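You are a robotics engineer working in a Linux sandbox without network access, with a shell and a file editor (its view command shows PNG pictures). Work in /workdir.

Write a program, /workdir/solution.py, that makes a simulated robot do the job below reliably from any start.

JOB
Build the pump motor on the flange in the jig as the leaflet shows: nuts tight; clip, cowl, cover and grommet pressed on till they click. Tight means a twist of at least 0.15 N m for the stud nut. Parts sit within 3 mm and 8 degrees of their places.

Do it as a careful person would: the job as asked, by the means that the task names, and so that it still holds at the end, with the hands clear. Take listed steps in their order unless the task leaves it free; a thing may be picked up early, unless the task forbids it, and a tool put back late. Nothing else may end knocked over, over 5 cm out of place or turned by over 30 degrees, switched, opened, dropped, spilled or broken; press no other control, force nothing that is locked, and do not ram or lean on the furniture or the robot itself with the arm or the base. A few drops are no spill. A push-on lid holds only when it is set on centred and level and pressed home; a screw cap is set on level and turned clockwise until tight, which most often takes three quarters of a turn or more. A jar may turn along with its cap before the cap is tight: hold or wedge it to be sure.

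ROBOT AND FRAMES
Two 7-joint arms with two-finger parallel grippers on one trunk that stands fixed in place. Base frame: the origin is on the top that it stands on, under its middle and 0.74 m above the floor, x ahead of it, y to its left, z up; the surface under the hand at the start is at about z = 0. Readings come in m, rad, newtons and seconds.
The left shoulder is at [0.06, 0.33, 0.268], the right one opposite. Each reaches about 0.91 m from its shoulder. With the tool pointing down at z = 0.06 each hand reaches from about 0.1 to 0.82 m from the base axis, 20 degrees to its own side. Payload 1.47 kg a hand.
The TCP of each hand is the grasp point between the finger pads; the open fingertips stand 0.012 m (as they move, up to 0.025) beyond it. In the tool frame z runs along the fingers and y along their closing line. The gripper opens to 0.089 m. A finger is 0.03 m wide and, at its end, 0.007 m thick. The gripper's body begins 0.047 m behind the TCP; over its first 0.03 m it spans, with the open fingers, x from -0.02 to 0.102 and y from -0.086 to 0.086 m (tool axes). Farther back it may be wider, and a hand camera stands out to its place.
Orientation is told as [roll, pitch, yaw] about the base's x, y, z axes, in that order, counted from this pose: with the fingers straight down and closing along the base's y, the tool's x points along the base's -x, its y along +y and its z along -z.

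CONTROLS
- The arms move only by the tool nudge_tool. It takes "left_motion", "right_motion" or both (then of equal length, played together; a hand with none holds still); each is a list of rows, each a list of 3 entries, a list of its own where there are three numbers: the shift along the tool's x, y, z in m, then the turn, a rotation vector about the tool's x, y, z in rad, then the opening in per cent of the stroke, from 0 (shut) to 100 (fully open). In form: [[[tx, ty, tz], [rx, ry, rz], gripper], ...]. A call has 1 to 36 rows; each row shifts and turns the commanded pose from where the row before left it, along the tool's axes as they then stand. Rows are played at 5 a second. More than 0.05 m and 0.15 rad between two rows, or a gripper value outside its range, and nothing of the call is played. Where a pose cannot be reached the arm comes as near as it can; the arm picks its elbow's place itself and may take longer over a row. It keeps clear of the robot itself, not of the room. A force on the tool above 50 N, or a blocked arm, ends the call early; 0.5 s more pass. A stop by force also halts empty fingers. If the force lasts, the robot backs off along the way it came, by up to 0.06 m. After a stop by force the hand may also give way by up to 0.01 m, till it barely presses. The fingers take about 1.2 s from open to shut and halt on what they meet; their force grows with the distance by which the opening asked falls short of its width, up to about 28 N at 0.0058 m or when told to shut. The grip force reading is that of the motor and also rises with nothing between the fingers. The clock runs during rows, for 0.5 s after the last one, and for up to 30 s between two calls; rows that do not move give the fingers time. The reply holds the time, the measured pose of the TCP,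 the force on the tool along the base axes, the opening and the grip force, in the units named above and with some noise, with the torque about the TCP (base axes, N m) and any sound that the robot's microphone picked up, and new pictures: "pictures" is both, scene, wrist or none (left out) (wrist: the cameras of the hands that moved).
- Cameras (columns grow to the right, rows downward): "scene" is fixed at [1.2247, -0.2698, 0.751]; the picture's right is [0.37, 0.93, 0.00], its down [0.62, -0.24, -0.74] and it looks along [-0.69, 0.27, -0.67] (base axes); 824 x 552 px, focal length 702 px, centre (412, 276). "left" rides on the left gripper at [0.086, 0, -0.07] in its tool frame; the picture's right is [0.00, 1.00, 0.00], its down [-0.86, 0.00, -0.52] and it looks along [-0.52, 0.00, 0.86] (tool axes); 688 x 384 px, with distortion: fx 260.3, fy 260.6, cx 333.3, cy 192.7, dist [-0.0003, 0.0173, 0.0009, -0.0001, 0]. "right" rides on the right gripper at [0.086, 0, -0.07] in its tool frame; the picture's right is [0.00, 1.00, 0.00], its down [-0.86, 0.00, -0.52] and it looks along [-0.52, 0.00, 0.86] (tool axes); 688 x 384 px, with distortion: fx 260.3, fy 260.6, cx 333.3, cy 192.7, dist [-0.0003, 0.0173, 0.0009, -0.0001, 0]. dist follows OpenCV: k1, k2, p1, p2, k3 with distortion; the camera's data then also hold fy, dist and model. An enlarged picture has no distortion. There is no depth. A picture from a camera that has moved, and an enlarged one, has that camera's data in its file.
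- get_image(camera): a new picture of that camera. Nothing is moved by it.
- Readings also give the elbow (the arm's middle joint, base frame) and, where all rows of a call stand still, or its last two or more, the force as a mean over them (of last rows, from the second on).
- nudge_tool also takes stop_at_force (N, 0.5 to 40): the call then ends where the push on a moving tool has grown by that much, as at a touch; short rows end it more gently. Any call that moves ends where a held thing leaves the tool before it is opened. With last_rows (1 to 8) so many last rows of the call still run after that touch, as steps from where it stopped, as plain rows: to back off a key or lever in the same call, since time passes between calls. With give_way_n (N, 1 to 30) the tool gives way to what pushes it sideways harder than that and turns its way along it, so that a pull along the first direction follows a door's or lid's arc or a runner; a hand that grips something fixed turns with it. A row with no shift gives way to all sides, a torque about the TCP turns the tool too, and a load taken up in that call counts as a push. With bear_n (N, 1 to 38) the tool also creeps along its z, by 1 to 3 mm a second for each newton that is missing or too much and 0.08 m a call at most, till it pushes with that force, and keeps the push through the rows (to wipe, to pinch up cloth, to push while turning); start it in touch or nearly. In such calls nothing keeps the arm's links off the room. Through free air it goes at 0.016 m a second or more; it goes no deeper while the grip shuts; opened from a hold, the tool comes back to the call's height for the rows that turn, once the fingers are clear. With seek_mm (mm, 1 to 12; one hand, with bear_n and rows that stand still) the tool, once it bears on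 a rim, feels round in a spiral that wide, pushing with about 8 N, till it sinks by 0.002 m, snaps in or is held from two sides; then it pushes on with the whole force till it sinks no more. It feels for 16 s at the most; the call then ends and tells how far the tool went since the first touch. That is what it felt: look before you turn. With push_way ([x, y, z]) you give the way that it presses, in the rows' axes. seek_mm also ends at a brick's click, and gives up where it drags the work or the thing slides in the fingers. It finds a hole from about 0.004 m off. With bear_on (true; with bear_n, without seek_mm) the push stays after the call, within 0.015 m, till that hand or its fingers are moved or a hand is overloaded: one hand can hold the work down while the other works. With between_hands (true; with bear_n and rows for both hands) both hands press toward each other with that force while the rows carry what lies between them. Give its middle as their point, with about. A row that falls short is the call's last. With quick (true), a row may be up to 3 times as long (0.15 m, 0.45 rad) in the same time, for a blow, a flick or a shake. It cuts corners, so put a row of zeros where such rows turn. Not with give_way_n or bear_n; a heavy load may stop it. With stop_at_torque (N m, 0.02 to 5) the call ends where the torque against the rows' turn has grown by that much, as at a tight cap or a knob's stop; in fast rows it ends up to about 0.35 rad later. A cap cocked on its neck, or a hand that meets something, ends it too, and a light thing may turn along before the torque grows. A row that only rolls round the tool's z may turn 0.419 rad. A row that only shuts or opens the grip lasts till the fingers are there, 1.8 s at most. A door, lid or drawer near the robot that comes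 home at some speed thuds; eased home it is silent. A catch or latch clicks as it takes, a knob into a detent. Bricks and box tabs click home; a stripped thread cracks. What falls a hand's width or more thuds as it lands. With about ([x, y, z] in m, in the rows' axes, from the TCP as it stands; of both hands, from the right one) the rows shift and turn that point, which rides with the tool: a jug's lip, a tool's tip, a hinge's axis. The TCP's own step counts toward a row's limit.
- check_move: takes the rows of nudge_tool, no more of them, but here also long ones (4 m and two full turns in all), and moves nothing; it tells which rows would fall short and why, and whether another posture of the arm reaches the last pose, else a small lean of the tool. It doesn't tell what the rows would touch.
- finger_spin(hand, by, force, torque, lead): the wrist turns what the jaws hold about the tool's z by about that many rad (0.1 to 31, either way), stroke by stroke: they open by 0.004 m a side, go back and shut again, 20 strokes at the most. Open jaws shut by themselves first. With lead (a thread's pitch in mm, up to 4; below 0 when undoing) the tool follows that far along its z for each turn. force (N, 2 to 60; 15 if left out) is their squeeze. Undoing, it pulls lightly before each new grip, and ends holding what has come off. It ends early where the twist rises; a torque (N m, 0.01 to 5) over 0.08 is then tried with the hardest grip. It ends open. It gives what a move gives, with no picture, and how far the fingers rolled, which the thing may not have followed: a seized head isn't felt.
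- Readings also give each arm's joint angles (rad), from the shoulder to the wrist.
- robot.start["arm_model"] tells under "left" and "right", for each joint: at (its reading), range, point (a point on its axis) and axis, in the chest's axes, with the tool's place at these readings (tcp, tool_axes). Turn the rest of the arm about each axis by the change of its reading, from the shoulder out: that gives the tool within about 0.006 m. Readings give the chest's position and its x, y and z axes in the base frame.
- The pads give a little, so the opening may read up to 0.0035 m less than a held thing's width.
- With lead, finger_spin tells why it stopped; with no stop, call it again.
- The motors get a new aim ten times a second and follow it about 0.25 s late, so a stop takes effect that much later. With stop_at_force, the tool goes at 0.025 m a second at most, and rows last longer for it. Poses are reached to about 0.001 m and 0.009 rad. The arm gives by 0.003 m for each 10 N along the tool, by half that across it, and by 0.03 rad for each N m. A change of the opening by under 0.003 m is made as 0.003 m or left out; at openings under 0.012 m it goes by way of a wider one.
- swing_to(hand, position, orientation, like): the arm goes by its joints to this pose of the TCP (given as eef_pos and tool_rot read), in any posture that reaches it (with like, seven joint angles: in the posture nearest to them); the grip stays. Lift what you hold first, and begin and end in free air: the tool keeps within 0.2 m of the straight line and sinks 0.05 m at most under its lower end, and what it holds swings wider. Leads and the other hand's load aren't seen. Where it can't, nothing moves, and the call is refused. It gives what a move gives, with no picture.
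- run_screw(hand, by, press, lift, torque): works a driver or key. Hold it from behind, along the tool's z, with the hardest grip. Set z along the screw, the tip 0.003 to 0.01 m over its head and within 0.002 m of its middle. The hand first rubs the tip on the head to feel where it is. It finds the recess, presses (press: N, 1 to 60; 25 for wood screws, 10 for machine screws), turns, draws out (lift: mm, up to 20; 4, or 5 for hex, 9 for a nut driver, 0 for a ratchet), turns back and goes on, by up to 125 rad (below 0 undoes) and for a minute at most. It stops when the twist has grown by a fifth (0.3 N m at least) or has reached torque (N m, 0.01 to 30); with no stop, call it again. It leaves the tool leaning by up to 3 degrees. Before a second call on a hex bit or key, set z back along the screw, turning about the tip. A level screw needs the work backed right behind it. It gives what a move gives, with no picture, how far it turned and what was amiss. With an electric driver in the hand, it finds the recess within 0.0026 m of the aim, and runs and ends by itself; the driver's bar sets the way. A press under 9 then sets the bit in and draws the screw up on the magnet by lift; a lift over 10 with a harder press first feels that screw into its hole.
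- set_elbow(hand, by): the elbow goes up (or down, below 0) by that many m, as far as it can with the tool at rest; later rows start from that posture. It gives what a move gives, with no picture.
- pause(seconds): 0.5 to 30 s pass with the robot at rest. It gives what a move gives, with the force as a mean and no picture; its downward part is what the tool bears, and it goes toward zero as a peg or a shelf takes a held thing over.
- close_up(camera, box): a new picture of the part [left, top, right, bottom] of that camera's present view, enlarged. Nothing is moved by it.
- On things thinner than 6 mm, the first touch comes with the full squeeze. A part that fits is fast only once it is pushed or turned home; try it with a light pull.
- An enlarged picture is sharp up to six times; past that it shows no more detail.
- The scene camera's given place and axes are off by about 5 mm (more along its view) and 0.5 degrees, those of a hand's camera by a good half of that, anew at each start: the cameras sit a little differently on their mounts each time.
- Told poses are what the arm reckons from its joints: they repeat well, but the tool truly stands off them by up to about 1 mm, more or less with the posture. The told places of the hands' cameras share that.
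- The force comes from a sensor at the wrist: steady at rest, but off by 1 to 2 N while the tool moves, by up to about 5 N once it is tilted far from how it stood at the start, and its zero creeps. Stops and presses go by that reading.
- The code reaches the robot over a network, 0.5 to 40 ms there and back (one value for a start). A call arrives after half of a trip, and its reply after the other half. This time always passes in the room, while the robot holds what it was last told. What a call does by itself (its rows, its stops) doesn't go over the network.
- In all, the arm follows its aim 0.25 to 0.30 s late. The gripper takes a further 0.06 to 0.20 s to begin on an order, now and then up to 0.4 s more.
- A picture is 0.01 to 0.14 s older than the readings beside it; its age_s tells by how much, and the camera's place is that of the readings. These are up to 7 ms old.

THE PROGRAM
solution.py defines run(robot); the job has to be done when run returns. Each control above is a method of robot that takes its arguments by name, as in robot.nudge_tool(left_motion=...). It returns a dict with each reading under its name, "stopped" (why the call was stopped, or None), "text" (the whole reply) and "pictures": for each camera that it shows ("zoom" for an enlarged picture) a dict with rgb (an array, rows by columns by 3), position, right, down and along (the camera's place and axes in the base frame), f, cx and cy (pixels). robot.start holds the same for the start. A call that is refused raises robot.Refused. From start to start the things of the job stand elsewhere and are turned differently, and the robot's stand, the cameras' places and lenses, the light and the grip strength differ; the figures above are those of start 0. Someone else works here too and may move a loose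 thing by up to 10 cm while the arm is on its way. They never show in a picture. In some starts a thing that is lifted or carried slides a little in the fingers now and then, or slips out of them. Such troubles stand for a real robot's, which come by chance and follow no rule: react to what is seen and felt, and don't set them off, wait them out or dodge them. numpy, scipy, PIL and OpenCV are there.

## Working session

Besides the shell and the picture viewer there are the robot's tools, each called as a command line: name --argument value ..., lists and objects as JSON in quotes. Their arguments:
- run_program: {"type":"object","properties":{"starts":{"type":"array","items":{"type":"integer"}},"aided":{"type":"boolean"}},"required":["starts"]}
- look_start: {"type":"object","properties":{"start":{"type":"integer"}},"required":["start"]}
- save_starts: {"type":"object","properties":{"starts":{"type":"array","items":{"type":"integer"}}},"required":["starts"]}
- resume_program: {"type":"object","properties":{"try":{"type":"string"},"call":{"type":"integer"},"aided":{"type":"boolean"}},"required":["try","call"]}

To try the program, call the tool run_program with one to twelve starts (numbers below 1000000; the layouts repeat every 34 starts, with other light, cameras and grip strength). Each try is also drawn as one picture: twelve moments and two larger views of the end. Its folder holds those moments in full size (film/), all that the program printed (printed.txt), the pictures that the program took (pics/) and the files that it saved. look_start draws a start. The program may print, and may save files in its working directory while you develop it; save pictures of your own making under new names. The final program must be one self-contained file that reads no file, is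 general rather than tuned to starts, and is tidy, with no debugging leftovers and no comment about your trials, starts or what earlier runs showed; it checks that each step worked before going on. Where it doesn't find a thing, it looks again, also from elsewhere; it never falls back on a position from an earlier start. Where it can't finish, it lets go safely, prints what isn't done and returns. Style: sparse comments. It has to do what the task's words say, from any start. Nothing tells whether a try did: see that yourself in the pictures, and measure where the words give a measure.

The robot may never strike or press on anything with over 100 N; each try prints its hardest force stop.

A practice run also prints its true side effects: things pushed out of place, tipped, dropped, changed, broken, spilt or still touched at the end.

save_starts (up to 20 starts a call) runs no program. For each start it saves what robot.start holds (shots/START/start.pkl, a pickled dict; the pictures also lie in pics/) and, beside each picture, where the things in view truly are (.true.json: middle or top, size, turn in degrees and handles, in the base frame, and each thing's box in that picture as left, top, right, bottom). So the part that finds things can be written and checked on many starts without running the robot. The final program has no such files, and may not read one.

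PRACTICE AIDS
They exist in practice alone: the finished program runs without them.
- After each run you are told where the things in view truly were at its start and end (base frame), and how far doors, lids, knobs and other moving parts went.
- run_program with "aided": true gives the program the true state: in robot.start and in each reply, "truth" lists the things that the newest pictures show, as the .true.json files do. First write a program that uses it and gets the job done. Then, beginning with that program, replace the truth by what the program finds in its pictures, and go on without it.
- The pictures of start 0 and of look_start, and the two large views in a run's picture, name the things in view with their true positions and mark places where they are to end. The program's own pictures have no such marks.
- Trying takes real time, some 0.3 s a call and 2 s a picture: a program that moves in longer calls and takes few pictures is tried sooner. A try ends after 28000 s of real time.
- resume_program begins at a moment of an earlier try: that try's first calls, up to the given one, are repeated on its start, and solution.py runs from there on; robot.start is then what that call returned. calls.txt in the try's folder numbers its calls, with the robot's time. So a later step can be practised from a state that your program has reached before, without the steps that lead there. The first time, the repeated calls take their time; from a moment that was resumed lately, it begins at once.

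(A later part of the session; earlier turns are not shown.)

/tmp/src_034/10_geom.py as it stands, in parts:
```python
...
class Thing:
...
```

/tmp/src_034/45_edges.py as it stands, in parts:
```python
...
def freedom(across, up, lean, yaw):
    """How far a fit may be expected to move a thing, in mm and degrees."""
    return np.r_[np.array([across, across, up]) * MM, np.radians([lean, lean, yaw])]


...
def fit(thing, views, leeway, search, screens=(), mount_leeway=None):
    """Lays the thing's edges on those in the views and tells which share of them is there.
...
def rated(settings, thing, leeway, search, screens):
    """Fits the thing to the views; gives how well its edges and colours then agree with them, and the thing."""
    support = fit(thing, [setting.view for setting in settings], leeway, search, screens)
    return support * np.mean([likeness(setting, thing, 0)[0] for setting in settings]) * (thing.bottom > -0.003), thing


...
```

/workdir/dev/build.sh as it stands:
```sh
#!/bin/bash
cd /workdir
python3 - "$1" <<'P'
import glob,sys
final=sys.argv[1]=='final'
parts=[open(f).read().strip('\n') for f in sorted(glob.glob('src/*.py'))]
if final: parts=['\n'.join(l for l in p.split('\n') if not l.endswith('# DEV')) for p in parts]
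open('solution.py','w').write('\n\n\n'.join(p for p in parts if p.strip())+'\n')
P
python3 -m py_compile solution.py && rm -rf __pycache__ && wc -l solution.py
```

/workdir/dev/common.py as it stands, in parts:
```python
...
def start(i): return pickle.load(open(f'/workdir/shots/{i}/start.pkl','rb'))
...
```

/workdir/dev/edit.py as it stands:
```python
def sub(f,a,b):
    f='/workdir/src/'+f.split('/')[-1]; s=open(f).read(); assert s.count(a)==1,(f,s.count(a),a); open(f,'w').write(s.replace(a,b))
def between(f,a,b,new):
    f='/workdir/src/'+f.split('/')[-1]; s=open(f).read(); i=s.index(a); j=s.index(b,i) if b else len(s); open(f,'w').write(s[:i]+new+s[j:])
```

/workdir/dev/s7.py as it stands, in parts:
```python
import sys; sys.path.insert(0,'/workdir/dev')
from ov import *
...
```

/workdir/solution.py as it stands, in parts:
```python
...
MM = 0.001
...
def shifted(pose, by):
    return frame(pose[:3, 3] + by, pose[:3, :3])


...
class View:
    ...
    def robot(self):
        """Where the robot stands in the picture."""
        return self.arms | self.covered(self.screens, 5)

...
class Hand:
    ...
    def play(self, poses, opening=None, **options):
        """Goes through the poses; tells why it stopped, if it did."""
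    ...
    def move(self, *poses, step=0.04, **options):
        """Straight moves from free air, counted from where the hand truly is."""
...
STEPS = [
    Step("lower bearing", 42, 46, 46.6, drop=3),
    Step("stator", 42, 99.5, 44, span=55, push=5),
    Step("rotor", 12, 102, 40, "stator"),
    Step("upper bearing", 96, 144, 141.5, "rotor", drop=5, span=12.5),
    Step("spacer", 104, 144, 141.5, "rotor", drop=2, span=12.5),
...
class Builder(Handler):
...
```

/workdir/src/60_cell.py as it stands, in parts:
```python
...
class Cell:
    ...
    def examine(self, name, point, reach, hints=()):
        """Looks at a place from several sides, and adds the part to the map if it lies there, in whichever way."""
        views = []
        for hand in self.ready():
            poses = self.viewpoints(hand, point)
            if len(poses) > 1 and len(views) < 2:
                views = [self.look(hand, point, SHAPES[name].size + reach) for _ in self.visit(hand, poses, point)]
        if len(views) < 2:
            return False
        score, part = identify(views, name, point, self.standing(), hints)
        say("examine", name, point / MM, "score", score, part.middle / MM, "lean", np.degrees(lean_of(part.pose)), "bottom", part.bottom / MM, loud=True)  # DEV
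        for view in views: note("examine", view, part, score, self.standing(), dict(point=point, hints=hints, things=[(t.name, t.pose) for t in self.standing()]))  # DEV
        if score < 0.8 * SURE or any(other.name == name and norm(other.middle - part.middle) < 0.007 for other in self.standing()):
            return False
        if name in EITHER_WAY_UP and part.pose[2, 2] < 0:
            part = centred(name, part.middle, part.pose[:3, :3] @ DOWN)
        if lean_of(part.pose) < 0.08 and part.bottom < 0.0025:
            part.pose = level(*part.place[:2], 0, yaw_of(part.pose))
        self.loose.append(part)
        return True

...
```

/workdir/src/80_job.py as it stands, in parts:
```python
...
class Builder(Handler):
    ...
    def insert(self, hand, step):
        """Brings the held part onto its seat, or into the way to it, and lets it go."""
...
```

View /workdir/pics/m.png

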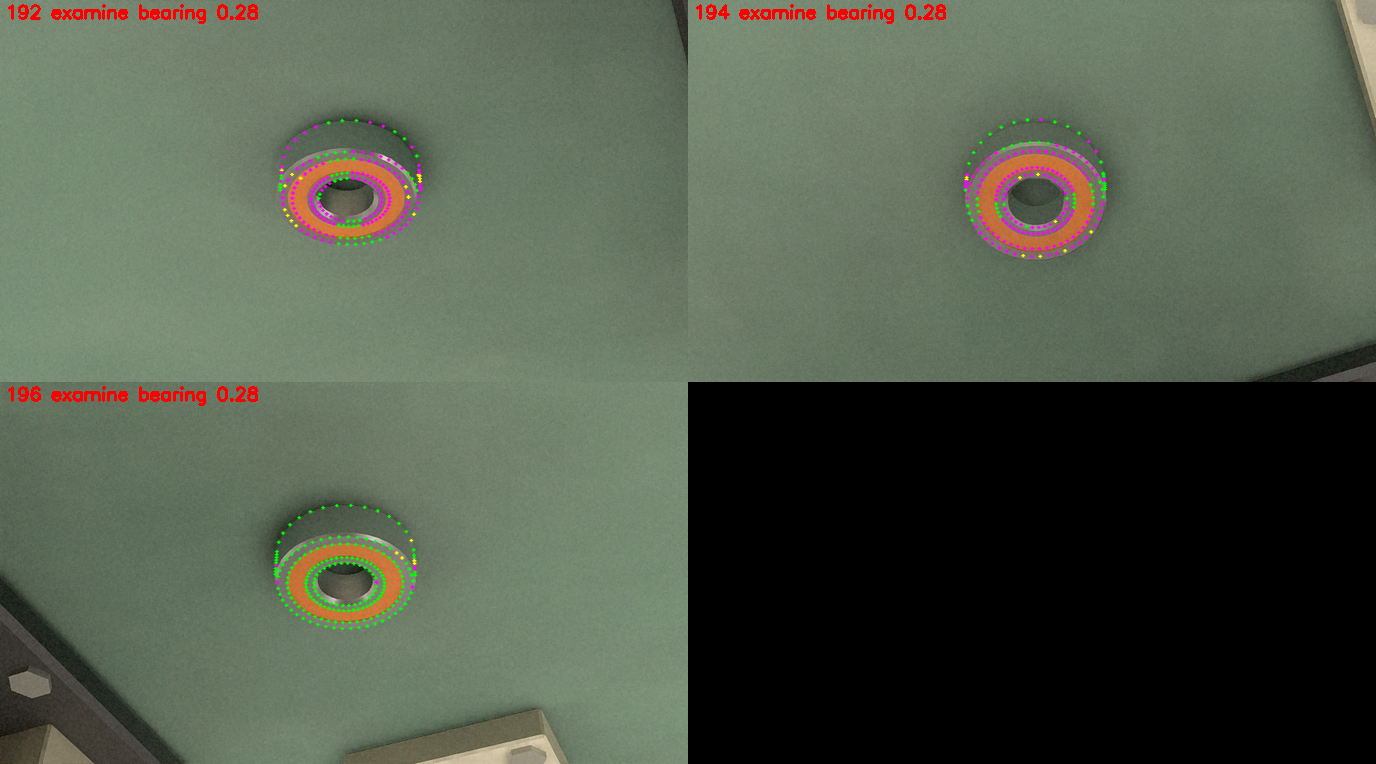

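```bash
cd /workdir && cat > /tmp/e.py <<'E'
import sys; sys.path.insert(0,'/workdir/dev')
from edit import *
f='45_edges.py'
sub(f,'''    support = fit(thing, [setting.view for setting in settings], leeway, search, screens)
''','''    views = [setting.view for setting in settings]
    support = fit(thing, views, leeway, search, screens)
    if len(views) > 1 and support > 0.2:
        # The arm stands a little off its readings, differently for each view.
        support = np.mean([fit(Thing(thing.name, thing.pose), [view], freedom(0.3, 0.3, 0.01, 0.01), 0, screens) for view in views])
''')
E
python3 /tmp/e.py; dev/build.sh; (python3 dev/s7.py all 200 035_48 > /tmp/a.txt 2>&1 &); python3 dev/s7.py all 9 035_17 035_18 035_34 035_44 035_37 035_19 | cut -c1-100; sleep 100; wc -l /tmp/a.txt; awk '{for(i=1;i<=NF;i++) if($i=="now" && $(i+1)>0.14) print}' /tmp/a.txt
```

```text
2424 solution.py
035_17 438 nut [ 184 -317    7] was 0.44 now 0.63 [ 184 -320    8] lean 1 moved 0 pen 47 bot 1 6s
035_17 539 seal [ 389 -176  130] was 0.36 now 0.51 [ 389 -176  125] lean 2 moved 0 pen 4 bot 121 6s
035_18 609 cowl [649  32  20] was 0.48 now 0.67 [651  31  23] lean 0 moved 0 pen 46 bot 0 7s
035_34 455 seal [111 190   8] was 0.48 now 0.82 [110 195   4] lean 1 moved 0 pen 176 bot -0 3s
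035_34 471 seal [129 226   6] was 0.61 now 0.77 [132 230   4] lean 0 moved 0 pen 153 bot 0 4s
035_44 289 shield [356  35   8] was 0.62 now 0.64 [353  36  10] lean 0 moved 0 pen 4 bot 0 40s
035_44 454 nut [157  -5   8] was 0.37 now 0.55 [156  -6   7] lean 1 moved 0 pen 74 bot -0 5s
035_37 196 bearing [540 -70   6] was 0.28 now 0.53 [539 -69   4] lean 0 moved 0 pen 49 bot -0 4s
035_37 439 nut [710 -14   8] was 0.57 now 0.65 [711 -13   7] lean 1 moved 0 pen 85 bot -0 5s
035_37 554 fan [360  83   5] was 0.52 now 0.72 [358  81   6] lean 0 moved 0 pen 32 bot 0 7s
035_37 718 connector [596 -91   9] was 0.55 now 0.60 [598 -87  19] lean 0 moved 0 pen 48 bot 0 23s
035_37 778 capacitor [ 443 -183    7] was 0.51 now 0.78 [ 446 -177   19] lean 0 moved 0 pen 42 bot 0
035_19 142 stator [269 141  41] was 0.67 now 0.69 [278 149  30] lean 0 moved 0 pen 21 bot 0 53s
035_19 339 nut [305  -2   6] was 0.55 now 0.64 [310  -1   8] lean 1 moved 0 pen 70 bot 0 6s
035_19 654 connector [365 -46   8] was 0.59 now 0.67 [363 -49   7] lean 90 moved 2 pen 47 bot 1 28s
035_19 684 connector [340 -42   6] was 0.70 now 0.72 [342 -41   7] lean 90 moved 0 pen 64 bot 1 27s
50 /tmp/a.txt
035_48 89 bearing [ 389 -106   48] was 0.13 now 0.43 [ 389 -111   50] lean 28 moved 4 pen -1 bot 41 5s
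035_48 96 bearing [ 391 -114   48] was 0.10 now 0.52 [ 389 -111   51] lean 29 moved 23 pen -1 bot 41 5s
035_48 119 bearing [ 849 -597    3] was 0.00 now 0.17 [ 840 -577   20] lean 90 moved 26 pen 250 bot 7 4s
035_48 222 bearing [ 939 -477    4] was 0.04 now 0.16 [ 956 -460   10] lean 92 moved 38 pen 309 bot -3 3s
035_48 771 bearing [ 389 -106   48] was 0.12 now 0.47 [ 384 -107   54] lean 0 moved 26 pen 4 bot 50 5s
035_48 778 bearing [ 385 -118   48] was 0.09 now 0.43 [ 384 -107   54] lean 0 moved 29 pen 4 bot 50 4s
035_48 969 bearing [ 386 -105   45] was 0.13 now 0.50 [ 384 -107   54] lean 0 moved 14 pen 4 bot 50 4s
035_48 1132 bearing [ 383 -109   46] was 0.10 now 0.44 [ 385 -107   54] lean 0 moved 19 pen 4 bot 50 4s
```

```bash
cd /workdir && sed -i 's/if score < 0.8 \* SURE or any/if score < SURE or any/' src/60_cell.py && cat > dev/exp_fall.py <<'E'
_sight = Builder.sight; _dropped = set(); _rng = [None]
def sight(self, hand, step):
    if _rng[0] is None: _rng[0] = np.random.default_rng(int(self.cell.robot.start["pictures"]["scene"]["rgb"].sum()))
    if step.label not in _dropped and FIRST <= STEPS.index(step):
        _dropped.add(step.label); rng = _rng[0]
        off, a = (rng.random() < 0.5) * rng.uniform(0.003, 0.03), rng.uniform(0, 6.28)
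        say("DROP", step.label, round(off / MM), loud=True)
        hand.move(shifted(hand.aim, (off * np.cos(a), off * np.sin(a), (0.06 if step.entry < 95 else 0.0) * (off > 0) + rng.uniform(-0.012 * (off == 0), 0.01))))
        part, w, hand.held = hand.held, hand.asked, None
        hand.play([hand.aim] * 3, hand.width + 0.004); hand.held = part; hand.play([hand.aim] * 4, w)
    _sight(self, hand, step)
Builder.sight = sight
_build = Builder.build
def build(self):
    del STEPS[LAST:]
    _build(self)
Builder.build = build
_hunt = Cell.hunt; _hunts = [0]
def hunt(self, name, near=None):
    n = len(self.loose); _hunt(self, name, near)
    if len(self.loose) == n: say("NOT FOUND", name, loud=True); raise SystemExit
Cell.hunt = hunt
_run = run
def run(robot):
    try: _run(robot)
    except SystemExit: pass
_say = say
def say(*a, loud=False): _say(*a, loud=loud and not (a[0] == "examine" and a[4] < 0.15) and a[0] != "  pressed" and "slipped" not in str(a[-1]))
E
dev/build.sh && (echo "FIRST, LAST = 0, 6"; cat dev/exp_fall.py) >> solution.py && python3 -m py_compile solution.py; rm -rf __pycache__
```

```text
2424 solution.py
```

run_program --starts '[38,40,41,43,52,53,36,45]' --aided true

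```text
start 38: the program ran to its end; ended at 519 s after 169 calls; force stops 0; side effects: none; picture: runs/036_start38/film.png
truly, at the start (base frame, m): motor bearing middle [0.271, -0.2, 0.004], turned -172.0 degrees; motor stator middle [0.219, -0.003, 0.03], turned -16.0 degrees; motor rotor middle [0.241, 0.141, 0.066], turned -146.0 degrees; motor bearing middle [0.131, 0.092, 0.004], turned 66.0 degrees; bearing spacer middle [0.162, 0.138, 0.004], turned -8.0 degrees; rear shield middle [0.466, -0.231, 0.01], turned 135.0 degrees; dust seal middle [0.475, -0.041, 0.004], turned 44.0 degrees; motor fan middle [0.536, -0.101, 0.006], turned 68.0 degrees; motor capacitor middle [0.292, -0.137, 0.019], turned -6.0 degrees; connector block middle [0.341, 0.173, 0.018], turned 87.0 degrees; stud nut middle [0.409, 0.008, 0.007], turned -32.0 degrees; stud nut middle [0.511, 0.021, 0.007], turned -118.0 degrees; stud nut middle [0.362, 0.019, 0.007], turned -130.0 degrees; fan clip middle [0.353, -0.29, 0.006], turned -121.0 degrees; motor cowl middle [0.418, -0.379, 0.023], turned 73.0 degrees; box cover middle [0.614, -0.366, 0.013], turned -56.0 degrees
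truly, at the end (base frame, m): motor bearing middle [0.392, -0.109, 0.05], turned -170.0 degrees; motor stator middle [0.219, -0.003, 0.03], turned -16.0 degrees; motor rotor middle [0.241, 0.141, 0.066], turned -146.0 degrees; motor bearing middle [0.131, 0.092, 0.004], turned 66.0 degrees; bearing spacer middle [0.162, 0.138, 0.004], turned -8.0 degrees; rear shield middle [0.466, -0.231, 0.01], turned 135.0 degrees; dust seal middle [0.475, -0.041, 0.004], turned 44.0 degrees; motor fan middle [0.536, -0.101, 0.006], turned 68.0 degrees; motor capacitor middle [0.292, -0.137, 0.019], turned -6.0 degrees; connector block middle [0.341, 0.173, 0.018], turned 87.0 degrees; stud nut middle [0.409, 0.008, 0.007], turned -32.0 degrees; stud nut middle [0.511, 0.021, 0.007], turned -118.0 degrees; stud nut middle [0.362, 0.019, 0.007], turned -130.0 degrees; fan clip middle [0.353, -0.29, 0.006], turned -121.0 degrees; motor cowl middle [0.418, -0.379, 0.023], turned 73.0 degrees; box cover middle [0.614, -0.366, 0.013], turned -56.0 degrees
[66 93s] survey []
[83 111s] DROP lower bearing 12
[95 128s] examine bearing [ 388.96 -105.38   47.5 ] score 0.47 [ 391.7  -108.97   50.39] lean 20.55 bottom 42.08
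[95 157s] TROUBLE no hand can get at the bearing
[101 185s] examine bearing [ 388.96 -105.38   47.5 ] score 0.47 [ 391.68 -108.94   50.32] lean 20.59 bottom 42.01
[101 260s] TROUBLE no hand can get at the bearing
[107 302s] examine bearing [ 388.96 -105.38   47.5 ] score 0.47 [ 391.67 -108.89   50.35] lean 20.55 bottom 42.05
[107 388s] TROUBLE no hand can get at the bearing
[113 421s] examine bearing [ 388.96 -105.38   47.5 ] score 0.47 [ 391.78 -109.04   50.57] lean 20.55 bottom 42.27
[113 464s] TROUBLE no hand can get at the bearing
[119 491s] examine bearing [ 388.96 -105.38   47.5 ] score 0.47 [ 391.75 -109.01   50.5 ] lean 20.42 bottom 42.22
[119 528s] TROUBLE no hand can get at the bearing
[125 551s] examine bearing [ 388.96 -105.38   47.5 ] score 0.48 [ 391.68 -108.97   50.28] lean 20.43 bottom 41.99
[125 592s] TROUBLE no hand can get at the bearing
[131 627s] examine bearing [ 388.96 -105.38   47.5 ] score 0.47 [ 391.73 -109.02   50.33] lean 20.47 bottom 42.04
[131 692s] TROUBLE no hand can get at the bearing
[137 727s] examine bearing [ 388.96 -105.38   47.5 ] score 0.45 [ 391.7  -108.95   50.37] lean 20.46 bottom 42.07
[137 787s] TROUBLE no hand can get at the bearing
[143 821s] examine bearing [ 388.96 -105.38   47.5 ] score 0.47 [ 391.94 -109.24   50.65] lean 20.59 bottom 42.34
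[143 864s] TROUBLE no hand can get at the bearing
[149 891s] examine bearing [ 388.96 -105.38   47.5 ] score 0.47 [ 391.79 -109.14   50.2 ] lean 20.47 bottom 41.91
[149 925s] TROUBLE no hand can get at the bearing
[155 949s] examine bearing [ 388.96 -105.38   47.5 ] score 0.44 [ 391.81 -109.08   50.58] lean 21.21 bottom 42.15
[155 980s] TROUBLE no hand can get at the bearing
[161 1010s] examine bearing [ 388.96 -105.38   47.5 ] score 0.47 [ 391.77 -109.15   50.49] lean 20.68 bottom 42.16
[161 1046s] TROUBLE no hand can get at the bearing
[167 1071s] examine bearing [ 388.96 -105.38   47.5 ] score 0.47 [ 391.85 -108.75   50.46] lean 20.18 bottom 42.23
[167 1099s] TROUBLE no hand can get at the bearing
Stopped: no hand can get at the bearing. Not done: lower bearing, stator, rotor, upper bearing, spacer, shield.
[169 1112s] END 518.8

start 40: the program ran to its end; ended at 522 s after 336 calls; force stops 0; side effects: none; picture: runs/036_start40/film.png
truly, at the start (base frame, m): motor bearing middle [0.127, 0.018, 0.004], turned -93.0 degrees; motor stator middle [0.268, 0.042, 0.03], turned -114.0 degrees; motor rotor middle [0.05, 0.156, 0.066], turned 108.0 degrees; motor bearing middle [0.525, -0.041, 0.004], turned -172.0 degrees; bearing spacer middle [0.577, 0.17, 0.004], turned -41.0 degrees; rear shield middle [0.445, 0.156, 0.011], turned 142.0 degrees; dust seal middle [0.547, -0.086, 0.004], turned 145.0 degrees; motor fan middle [0.444, -0.219, 0.006], turned -99.0 degrees; motor capacitor middle [0.292, -0.068, 0.019], turned -160.0 degrees; connector block middle [0.408, 0.059, 0.018], turned 65.0 degrees; stud nut middle [0.669, 0.044, 0.007], turned -63.0 degrees; stud nut middle [0.307, 0.169, 0.007], turned 147.0 degrees; stud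 nut middle [0.658, -0.109, 0.007], turned -26.0 degrees; fan clip middle [0.856, 0.259, 0.006], turned -16.0 degrees; motor cowl middle [0.868, -0.03, 0.023], turned 172.0 degrees; box cover middle [0.676, 0.181, 0.013], turned 122.0 degrees
truly, at the end (base frame, m): motor bearing middle [0.127, 0.018, 0.004], turned -93.0 degrees; motor stator middle [0.499, 0.031, 0.072], turned -1.0 degrees; motor rotor middle [0.567, -0.267, 0.017], turned 9.0 degrees; motor bearing middle [0.5, 0.05, 0.046], turned -124.0 degrees; bearing spacer middle [0.577, 0.17, 0.004], turned -41.0 degrees; rear shield middle [0.445, 0.156, 0.011], turned 142.0 degrees; dust seal middle [0.547, -0.086, 0.004], turned 145.0 degrees; motor fan middle [0.444, -0.219, 0.006], turned -99.0 degrees; motor capacitor middle [0.292, -0.068, 0.019], turned -160.0 degrees; connector block middle [0.408, 0.059, 0.018], turned 65.0 degrees; stud nut middle [0.669, 0.044, 0.007], turned -63.0 degrees; stud nut middle [0.307, 0.169, 0.007], turned 147.0 degrees; stud nut middle [0.658, -0.109, 0.007], turned -26.0 degrees; fan clip middle [0.856, 0.259, 0.006], turned -16.0 degrees; motor cowl middle [0.868, -0.03, 0.023], turned 172.0 degrees; box cover middle [0.676, 0.181, 0.013], turned 122.0 degrees
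[69 89s] survey []
[86 108s] DROP lower bearing 0
[98 127s] examine bearing [499.81  51.04  47.5 ] score 0.35 [500.55  50.69  47.79] lean 3.05 bottom 43.1
[123 164s] DROP stator 0
[137 394s] examine stator [499.85  32.54  82.5 ] score 0.6 [499.28  31.79  72.22] lean 0.29 bottom 41.94
[164 451s] DROP rotor 0
[178 488s] examine rotor [499.82  51.04  88.5 ] score 0.37 [500.4   45.78 102.97] lean 158.47 bottom 39.82
[178 493s] shift rotor right tilt 23.47 32.4 59
[194 518s] set down rotor [ 570.47 -288.13   29.32] lean 77.33 
[336 889s] NOT FOUND rotor

start 41: the program ran to its end; ended at 519 s after 345 calls; force stops 0; side effects: none; picture: runs/036_start41/film.png
truly, at the start (base frame, m): motor bearing middle [0.564, -0.097, 0.004], turned -50.0 degrees; motor stator middle [0.266, 0.114, 0.03], turned 147.0 degrees; motor rotor middle [0.33, 0.002, 0.066], turned 148.0 degrees; motor bearing middle [0.383, -0.21, 0.004], turned -131.0 degrees; bearing spacer middle [0.397, -0.11, 0.004], turned -79.0 degrees; rear shield middle [0.712, 0.169, 0.01], turned 29.0 degrees; dust seal middle [0.116, -0.022, 0.004], turned -141.0 degrees; motor fan middle [0.722, -0.054, 0.006], turned -158.0 degrees; motor capacitor middle [0.285, -0.12, 0.019], turned -18.0 degrees; connector block middle [0.408, -0.017, 0.018], turned 117.0 degrees; stud nut middle [0.37, -0.063, 0.007], turned -165.0 degrees; stud nut middle [0.587, 0.081, 0.007], turned 82.0 degrees; stud nut middle [0.611, 0.135, 0.007], turned -120.0 degrees; fan clip middle [0.617, -0.143, 0.006], turned -176.0 degrees; motor cowl middle [0.847, 0.274, 0.023], turned -176.0 degrees; box cover middle [0.852, -0.072, 0.013], turned 130.0 degrees
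truly, at the end (base frame, m): 
[67 89s] survey []
[83 106s] DROP lower bearing 29
[95 121s] examine bearing [500.39  49.62  47.5 ] score 0.5 [477.65  22.92  48.51] lean 10.88 bottom 42.14
[95 125s] shift bearing left tilt 18.38 26 4.0
[110 140s] set down bearing [227.68 -46.96  27.23] lean 0.0 
[178 218s] DROP stator 0
[191 456s] examine stator [500.06  31.83  82.21] score 0.5 [500.04  31.88  72.02] lean 0.64 bottom 41.51
[215 503s] DROP rotor 22
[226 534s] examine rotor [500.04  50.33  88.21] score 0.25 [509.56  54.98 115.26] lean 22.19 bottom 52.34
[236 562s] examine rotor [499.48  62.18 107.13] score 0.26 [505.46  51.35 100.94] lean 159.76 bottom 37.37
[345 889s] NOT FOUND rotor

start 43: the program ran to its end; ended at 490 s after 326 calls; force stops 1, the hardest at 62 N; side effects: none; picture: runs/036_start43/film.png
truly, at the start (base frame, m): motor bearing middle [0.361, 0.095, 0.004], turned -37.0 degrees; motor stator middle [0.2, 0.212, 0.03], turned 9.0 degrees; motor rotor middle [0.352, -0.127, 0.066], turned 173.0 degrees; motor bearing middle [0.591, -0.02, 0.004], turned 102.0 degrees; bearing spacer middle [0.292, 0.18, 0.004], turned -82.0 degrees; rear shield middle [0.661, 0.151, 0.01], turned -168.0 degrees; dust seal middle [0.457, -0.066, 0.004], turned -67.0 degrees; motor fan middle [0.891, 0.098, 0.006], turned 38.0 degrees; motor capacitor middle [0.367, -0.063, 0.019], turned -20.0 degrees; connector block middle [0.232, -0.04, 0.018], turned 161.0 degrees; stud nut middle [0.464, -0.218, 0.007], turned -174.0 degrees; stud nut middle [0.397, -0.203, 0.007], turned 102.0 degrees; stud nut middle [0.45, 0.166, 0.007], turned 162.0 degrees; fan clip middle [0.464, -0.17, 0.006], turned -134.0 degrees; motor cowl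 middle [0.692, 0.021, 0.023], turned -134.0 degrees; box cover middle [0.751, -0.149, 0.013], turned -1.0 degrees
truly, at the end (base frame, m): motor bearing middle [0.499, 0.051, 0.046], turned -67.0 degrees; motor stator middle [0.499, 0.032, 0.072], turned -1.0 degrees; motor rotor middle [0.501, 0.057, 0.115], turned 179.0 degrees; motor bearing middle [0.419, 0.026, 0.01], turned 64.0 degrees; bearing spacer middle [0.292, 0.18, 0.004], turned -82.0 degrees; rear shield middle [0.661, 0.151, 0.01], turned -168.0 degrees; dust seal middle [0.457, -0.066, 0.004], turned -67.0 degrees; motor fan middle [0.891, 0.098, 0.006], turned 38.0 degrees; motor capacitor middle [0.367, -0.063, 0.019], turned -20.0 degrees; connector block middle [0.232, -0.04, 0.018], turned 161.0 degrees; stud nut middle [0.464, -0.218, 0.007], turned -174.0 degrees; stud nut middle [0.397, -0.203, 0.007], turned 102.0 degrees; stud nut middle [0.45, 0.166, 0.007], turned 162.0 degrees; fan clip middle [0.464, -0.17, 0.006], turned -134.0 degrees; motor cowl middle [0.692, 0.021, 0.023], turned -134.0 degrees; box cover middle [0.751, -0.149, 0.013], turned -1.0 degrees
[70 92s] survey []
[85 108s] DROP lower bearing 24
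[106 144s] examine bearing [416.82  24.12   5.03] score 0.66 [418.98  25.86   9.89] lean 27.46 bottom 0.34
[157 200s] DROP stator 0
[171 444s] examine stator [500.24  31.35  82.46] score 0.54 [499.44  30.61  72.23] lean 0.21 bottom 42.04
[195 496s] DROP rotor 0
[206 525s] examine rotor [500.25  49.85  88.46] score 0.26 [501.71  57.46 103.43] lean 177.64 bottom 37.29
[215 555s] examine rotor [505.1   33.23 101.32] score 0.27 [500.54  56.09 104.58] lean 175.79 bottom 38.41
[232 614s] examine rotor [509.8   43.28  67.88] score 0.23 [501.83  58.08 116.39] lean 4.03 bottom 50.22
[326 867s] NOT FOUND rotor

start 52: the program ran to its end; ended at 677 s after 481 calls; force stops 0; side effects: none; picture: runs/036_start52/film.png
truly, at the start (base frame, m): motor bearing middle [0.616, -0.134, 0.004], turned -23.0 degrees; motor stator middle [0.271, 0.076, 0.03], turned 4.0 degrees; motor rotor middle [0.536, 0.201, 0.066], turned -138.0 degrees; motor bearing middle [0.39, 0.11, 0.004], turned 98.0 degrees; bearing spacer middle [0.367, 0.194, 0.004], turned -28.0 degrees; rear shield middle [0.735, 0.259, 0.01], turned -170.0 degrees; dust seal middle [0.472, -0.111, 0.004], turned 99.0 degrees; motor fan middle [0.875, 0.085, 0.006], turned 71.0 degrees; motor capacitor middle [0.185, 0.036, 0.019], turned 7.0 degrees; connector block middle [0.513, 0.14, 0.018], turned 32.0 degrees; stud nut middle [0.41, -0.094, 0.007], turned 117.0 degrees; stud nut middle [0.304, -0.068, 0.007], turned 105.0 degrees; stud nut middle [0.606, 0.069, 0.007], turned -147.0 degrees; fan clip middle [0.464, -0.054, 0.006], turned -41.0 degrees; motor cowl middle [0.696, 0.026, 0.023], turned 70.0 degrees; box cover middle [0.683, -0.127, 0.013], turned -18.0 degrees
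truly, at the end (base frame, m): motor bearing middle [0.616, -0.134, 0.004], turned -23.0 degrees; motor stator middle [0.499, 0.032, 0.072], turned 0.0 degrees; motor rotor middle [0.495, 0.056, 0.115], turned -159.0 degrees; motor bearing middle [0.5, 0.051, 0.046], turned -76.0 degrees; bearing spacer middle [0.367, 0.194, 0.004], turned -28.0 degrees; rear shield middle [0.735, 0.259, 0.01], turned -170.0 degrees; dust seal middle [0.472, -0.111, 0.004], turned 99.0 degrees; motor fan middle [0.875, 0.085, 0.006], turned 71.0 degrees; motor capacitor middle [0.185, 0.036, 0.019], turned 7.0 degrees; connector block middle [0.513, 0.14, 0.018], turned 32.0 degrees; stud nut middle [0.41, -0.094, 0.007], turned 117.0 degrees; stud nut middle [0.304, -0.068, 0.007], turned 105.0 degrees; stud nut middle [0.606, 0.069, 0.007], turned -147.0 degrees; fan clip middle [0.464, -0.054, 0.006], turned -41.0 degrees; motor cowl middle [0.696, 0.026, 0.023], turned 70.0 degrees; box cover middle [0.683, -0.127, 0.013], turned -18.0 degrees
[87 106s] survey []
[102 123s] DROP lower bearing 3
[121 157s] examine bearing [530.88  46.11  47.66] score 0.37 [534.84  50.98  54.79] lean 89.3 bottom 41.74
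[121 158s] shift bearing left tilt 6.8 26 4.0
[136 173s] set down bearing [443.95 210.04  29.69] lean 43.74 
[152 207s] examine bearing [448.27 202.25   5.95] score 0.68 [448.82 202.74   3.67] lean 0.06 bottom -0.34
[207 277s] DROP stator 5
[219 481s] examine stator [499.4   31.36  82.36] score 0.56 [515.18  38.82  71.93] lean 0.35 bottom 41.6
[219 488s] shift stator left tilt 0.35 62 48
[233 520s] TROUBLE the stator has shifted in the fingers
[234 523s] set down stator [ 200.5  -171.72   56.99] lean 0.0 
[270 738s] examine stator [ 210.82 -206.19   29.54] score 0.65 [ 211.45 -208.24   29.57] lean 0.21 bottom -0.63
[342 845s] DROP rotor 0
[354 870s] examine rotor [500.19  49.42  88.84] score 0.27 [497.95  52.02 105.32] lean 157.88 bottom 42.37
[369 913s] examine rotor [470.7   61.86  99.89] score 0.23 [495.37  54.98 117.94] lean 22.26 bottom 55.04
[412 1035s] examine rotor [511.15  61.67  94.32] score 0.27 [492.32  56.15 101.9 ] lean 178.46 bottom 35.8
[481 1162s] NOT FOUND rotor

start 53: the program ran to its end; ended at 701 s after 453 calls; force stops 1, the hardest at 122 N; side effects: none; picture: runs/036_start53/film.png
truly, at the start (base frame, m): motor bearing middle [0.54, -0.151, 0.004], turned -101.0 degrees; motor stator middle [0.127, 0.15, 0.03], turned 26.0 degrees; motor rotor middle [0.472, -0.172, 0.066], turned -172.0 degrees; motor bearing middle [0.145, -0.092, 0.004], turned 158.0 degrees; bearing spacer middle [0.429, -0.083, 0.004], turned 96.0 degrees; rear shield middle [0.67, 0.162, 0.01], turned 159.0 degrees; dust seal middle [0.37, 0.092, 0.004], turned -153.0 degrees; motor fan middle [0.431, 0.155, 0.006], turned 1.0 degrees; motor capacitor middle [0.217, -0.115, 0.019], turned 92.0 degrees; connector block middle [0.332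, -0.086, 0.018], turned -76.0 degrees; stud nut middle [0.573, -0.1, 0.007], turned 172.0 degrees; stud nut middle [0.39, -0.04, 0.007], turned -141.0 degrees; stud nut middle [0.355, -0.191, 0.007], turned 64.0 degrees; fan clip middle [0.574, 0.235, 0.006], turned -30.0 degrees; motor cowl middle [0.745, 0.01, 0.023], turned -76.0 degrees; box cover middle [0.649, -0.005, 0.013], turned 97.0 degrees
truly, at the end (base frame, m): motor bearing middle [0.499, 0.05, 0.046], turned -117.0 degrees; motor stator middle [0.499, 0.031, 0.072], turned 0.0 degrees; motor rotor middle [0.492, 0.045, 0.113], turned -144.0 degrees; motor bearing middle [0.145, -0.092, 0.004], turned 158.0 degrees; bearing spacer middle [0.429, -0.083, 0.004], turned 96.0 degrees; rear shield middle [0.67, 0.162, 0.01], turned 159.0 degrees; dust seal middle [0.37, 0.092, 0.004], turned -153.0 degrees; motor fan middle [0.431, 0.155, 0.006], turned 1.0 degrees; motor capacitor middle [0.217, -0.115, 0.019], turned 92.0 degrees; connector block middle [0.332, -0.086, 0.018], turned -76.0 degrees; stud nut middle [0.573, -0.1, 0.007], turned 172.0 degrees; stud nut middle [0.39, -0.04, 0.007], turned -141.0 degrees; stud nut middle [0.355, -0.191, 0.007], turned 64.0 degrees; fan clip middle [0.574, 0.235, 0.006], turned -30.0 degrees; motor cowl middle [0.745, 0.01, 0.023], turned -76.0 degrees; box cover middle [0.649, -0.005, 0.013], turned 97.0 degrees
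[77 98s] survey []
[93 115s] DROP lower bearing 0
[105 135s] examine bearing [500.98  49.52  47.5 ] score 0.51 [500.89  49.92  46.17] lean 1.72 bottom 41.78
[132 173s] DROP stator 26
[148 421s] examine stator [500.91  31.02  82.5 ] score 0.54 [519.31  50.74  78.72] lean 6.34 bottom 44.23
[148 426s] shift stator right tilt 9.53 62 30
[163 463s] TROUBLE the stator is stuck
[165 476s] shift stator right tilt 15.82 62 30
[179 496s] TROUBLE the stator is stuck
[181 509s] shift stator right tilt 16.01 62 30
[194 530s] TROUBLE the stator is stuck
[196 536s] shift stator right tilt 3.92 62 30
[210 557s] TROUBLE the stator is stuck
[212 568s] shift stator right tilt 3.64 62 48
[226 590s] TROUBLE the stator is stuck
[228 597s] shift stator right tilt 10.55 62 30
[243 622s] set down stator [222.72  49.56  48.23] lean 0.0 
[261 820s] examine stator [241.1   43.39  37.33] score 0.64 [238.    39.62  30.37] lean 0.23 bottom 0.16
[310 911s] DROP rotor 7
[323 937s] examine rotor [499.74  49.73  88.35] score 0.24 [492.26  43.61 115.5 ] lean 20.79 bottom 52.11
[453 1209s] NOT FOUND rotor

start 36: the program ran to its end; ended at 473 s after 225 calls; force stops 0; side effects: none; picture: runs/036_start36/film.png
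truly, at the start (base frame, m): motor bearing middle [0.402, 0.093, 0.004], turned 90.0 degrees; motor stator middle [0.539, -0.085, 0.03], turned -94.0 degrees; motor rotor middle [0.208, -0.041, 0.066], turned 169.0 degrees; motor bearing middle [0.456, -0.043, 0.004], turned -76.0 degrees; bearing spacer middle [0.27, -0.146, 0.004], turned 95.0 degrees; rear shield middle [0.49, -0.309, 0.01], turned 162.0 degrees; dust seal middle [0.382, -0.057, 0.004], turned -114.0 degrees; motor fan middle [0.152, -0.154, 0.006], turned -88.0 degrees; motor capacitor middle [0.518, 0.073, 0.019], turned -15.0 degrees; connector block middle [0.499, 0.248, 0.018], turned -144.0 degrees; stud nut middle [0.302, 0.165, 0.007], turned -118.0 degrees; stud nut middle [0.235, -0.102, 0.007], turned 10.0 degrees; stud nut middle [0.316, -0.27, 0.007], turned 138.0 degrees; fan clip middle [0.215, -0.202, 0.006], turned 82.0 degrees; motor cowl middle [0.577, -0.441, 0.023], turned -136.0 degrees; box cover middle [0.378, -0.325, 0.013], turned -107.0 degrees
truly, at the end (base frame, m): motor bearing middle [0.402, 0.093, 0.004], turned 90.0 degrees; motor stator middle [0.263, -0.144, 0.03], turned -55.0 degrees; motor rotor middle [0.208, -0.041, 0.066], turned 169.0 degrees; motor bearing middle [0.4, -0.15, 0.046], turned -119.0 degrees; bearing spacer middle [0.313, -0.2, 0.004], turned -129.0 degrees; rear shield middle [0.49, -0.309, 0.01], turned 162.0 degrees; dust seal middle [0.382, -0.057, 0.004], turned -114.0 degrees; motor fan middle [0.152, -0.154, 0.006], turned -88.0 degrees; motor capacitor middle [0.518, 0.073, 0.019], turned -15.0 degrees; connector block middle [0.499, 0.248, 0.018], turned -144.0 degrees; stud nut middle [0.302, 0.165, 0.007], turned -118.0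 degrees; stud nut middle [0.204, -0.097, 0.007], turned -135.0 degrees; stud nut middle [0.316, -0.27, 0.007], turned 138.0 degrees; fan clip middle [0.215, -0.202, 0.006], turned 82.0 degrees; motor cowl middle [0.577, -0.441, 0.023], turned -136.0 degrees; box cover middle [0.378, -0.325, 0.013], turned -107.0 degrees
[80 96s] survey []
[95 112s] DROP lower bearing 8
[107 126s] examine bearing [ 400.5  -150.67   47.5 ] score 0.46 [ 400.65 -150.81   46.02] lean 0.84 bottom 41.84
[131 158s] DROP stator 6
[151 546s] examine stator [ 263.49 -146.48   30.01] score 0.31 [ 263.65 -146.05   29.61] lean 0.42 bottom -0.71
[161 766s] examine stator [ 264.86 -141.71   37.46] score 0.31 [ 263.45 -145.74   29.92] lean 0.72 bottom -0.57
[224 1182s] examine stator [273.81 -96.85   6.98] score 0.33 [ 262.27 -144.53   29.75] lean 0.16 bottom -0.38
[225 1200s] NOT FOUND stator

start 45: the program ran to its end; ended at 922 s after 416 calls; force stops 0; side effects: none; picture: runs/036_start45/film.png
truly, at the start (base frame, m): motor bearing middle [0.297, 0.112, 0.004], turned -31.0 degrees; motor stator middle [0.17, 0.081, 0.03], turned -46.0 degrees; motor rotor middle [0.231, -0.221, 0.066], turned 20.0 degrees; motor bearing middle [0.195, -0.283, 0.004], turned -59.0 degrees; bearing spacer middle [0.216, 0.19, 0.004], turned -99.0 degrees; rear shield middle [0.488, -0.229, 0.01], turned -93.0 degrees; dust seal middle [0.428, 0.085, 0.004], turned 108.0 degrees; motor fan middle [0.545, -0.475, 0.006], turned 52.0 degrees; motor capacitor middle [0.445, 0.035, 0.019], turned -172.0 degrees; connector block middle [0.409, 0.251, 0.018], turned 152.0 degrees; stud nut middle [0.131, -0.098, 0.007], turned 24.0 degrees; stud nut middle [0.162, -0.04, 0.007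], turned -142.0 degrees; stud nut middle [0.28, -0.054, 0.007], turned 17.0 degrees; fan clip middle [0.36, -0.396, 0.006], turned -163.0 degrees; motor cowl middle [0.554, -0.105, 0.023], turned 50.0 degrees; box cover middle [0.417, -0.327, 0.013], turned 118.0 degrees
truly, at the end (base frame, m): motor bearing middle [0.389, -0.105, 0.046], turned -37.0 degrees; motor stator middle [0.375, -0.119, 0.072], turned -44.0 degrees; motor rotor middle [0.388, -0.106, 0.078], turned 16.0 degrees; motor bearing middle [0.388, -0.106, 0.1], turned -55.0 degrees; bearing spacer middle [0.404, -0.09, 0.103], turned 18.0 degrees; rear shield middle [0.488, -0.229, 0.01], turned -93.0 degrees; dust seal middle [0.428, 0.085, 0.004], turned 108.0 degrees; motor fan middle [0.545, -0.475, 0.006], turned 52.0 degrees; motor capacitor middle [0.445, 0.035, 0.019], turned -172.0 degrees; connector block middle [0.409, 0.251, 0.018], turned 152.0 degrees; stud nut middle [0.131, -0.098, 0.007], turned 24.0 degrees; stud nut middle [0.162, -0.04, 0.007], turned -142.0 degrees; stud nut middle [0.28, -0.054, 0.007], turned 17.0 degrees; fan clip middle [0.36, -0.396, 0.006], turned -163.0 degrees; motor cowl middle [0.554, -0.105, 0.023], turned 50.0 degrees; box cover middle [0.417, -0.327, 0.013], turned 118.0 degrees
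TROUBLE the bearing is not where it was
[264 617s] examine bearing [ 195.34 -284.19    3.71] score 0.49 [ 194.8  -283.53    4.1 ] lean 2.42 bottom -0.44
[280 640s] DROP upper bearing 0
[292 679s] examine bearing [ 387.48 -106.3   110.43] score 0.57 [ 387.95 -105.86  141.4 ] lean 9.35 bottom 135.35
[332 739s] DROP spacer 12
[343 767s] examine spacer [ 387.48 -106.3   118.43] score 0.72 [403.68 -89.83 103.33] lean 40.79 bottom 94.46
[343 879s] TROUBLE no hand can get at the spacer
[349 908s] examine spacer [ 387.48 -106.3   118.43] score 0.76 [403.61 -89.87 102.88] lean 40.68 bottom 93.99
[349 984s] TROUBLE no hand can get at the spacer
[355 1012s] examine spacer [ 387.48 -106.3   118.43] score 0.69 [403.92 -90.08 103.39] lean 40.34 bottom 94.55
[355 1085s] TROUBLE no hand can get at the spacer
[361 1115s] examine spacer [ 387.48 -106.3   118.43] score 0.75 [403.46 -90.05 103.72] lean 40.68 bottom 94.83
[361 1179s] TROUBLE no hand can get at the spacer
[367 1204s] examine spacer [ 387.48 -106.3   118.43] score 0.77 [403.51 -90.16 103.72] lean 40.72 bottom 94.83
[367 1247s] TROUBLE no hand can get at the spacer
[373 1271s] examine spacer [ 387.48 -106.3   118.43] score 0.46 [403.38 -89.74 103.71] lean 44.28 bottom 94.56
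[373 1317s] TROUBLE no hand can get at the spacer
[379 1342s] examine spacer [ 387.48 -106.3   118.43] score 0.76 [403.77 -90.02 103.42] lean 40.91 bottom 94.51
[379 1384s] TROUBLE no hand can get at the spacer
[385 1407s] examine spacer [ 387.48 -106.3   118.43] score 0.77 [403.56 -89.97 103.41] lean 41.13 bottom 94.48
[385 1450s] TROUBLE no hand can get at the spacer
[391 1474s] examine spacer [ 387.48 -106.3   118.43] score 0.7 [403.72 -90.36 103.53] lean 40.69 bottom 94.67
[391 1515s] TROUBLE no hand can get at the spacer
[397 1540s] examine spacer [ 387.48 -106.3   118.43] score 0.74 [403.88 -89.89 103.64] lean 40.79 bottom 94.74
[397 1581s] TROUBLE no hand can get at the spacer
[403 1605s] examine spacer [ 387.48 -106.3   118.43] score 0.67 [403.69 -89.67 104.14] lean 40.73 bottom 95.25
[403 1647s] TROUBLE no hand can get at the spacer
[409 1672s] examine spacer [ 387.48 -106.3   118.43] score 0.77 [403.43 -90.22 103.28] lean 40.71 bottom 94.41
[409 1714s] TROUBLE no hand can get at the spacer
[415 1738s] examine spacer [ 387.48 -106.3   118.43] score 0.72 [403.77 -89.72 103.6 ] lean 40.72 bottom 94.7
[415 1780s] TROUBLE no hand can get at the spacer
Stopped: no hand can get at the spacer. Not done: spacer, shield.
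[416 1793s] END 922.4
```

```bash
cd /workdir; wc -l src/*.py; ls runs | tail -20; ls dev
```

```text
    18 src/05_dev.py
   235 src/10_geom.py
   157 src/20_shapes.py
   134 src/30_arm.py
   299 src/40_views.py
   106 src/45_edges.py
    89 src/47_lying.py
   281 src/50_hand.py
   317 src/60_cell.py
   213 src/70_grips.py
   530 src/80_job.py
    23 src/90_run.py
  2402 total
034_start13
034_start15
034_start16
034_start8
035_start17
035_start18
035_start19
035_start34
035_start37
035_start4
035_start44
035_start48
036_start36
036_start38
036_start40
036_start41
036_start43
036_start45
036_start52
036_start53
build.sh
col.py
common.py
d7.py
edit.py
exp_base.py
exp_box.py
exp_col.py
exp_drop.py
exp_fall.py
exp_wall.py
f1.py
f2.py
f3.py
f4.py
f5.py
f6.py
fake.py
g1.py
g2.py
g3.py
g4.py
h1.py
h2.py
h3.py
lg.sh
lib.py
mon.sh
mont.py
ov.py
p1.json
p2.json
pic.py
resume.pkl
room.pkl
s1.py
s2.py
s3.py
s4.py
s5.py
s6.py
s7.py
s8.py
shapefit.py
src_v1
src_v2
t1.py
t10.py
t11.py
t2.py
t3.py
t4.py
t5.py
t6.py
t7.py
t8.py
t9.py
x.sh
```

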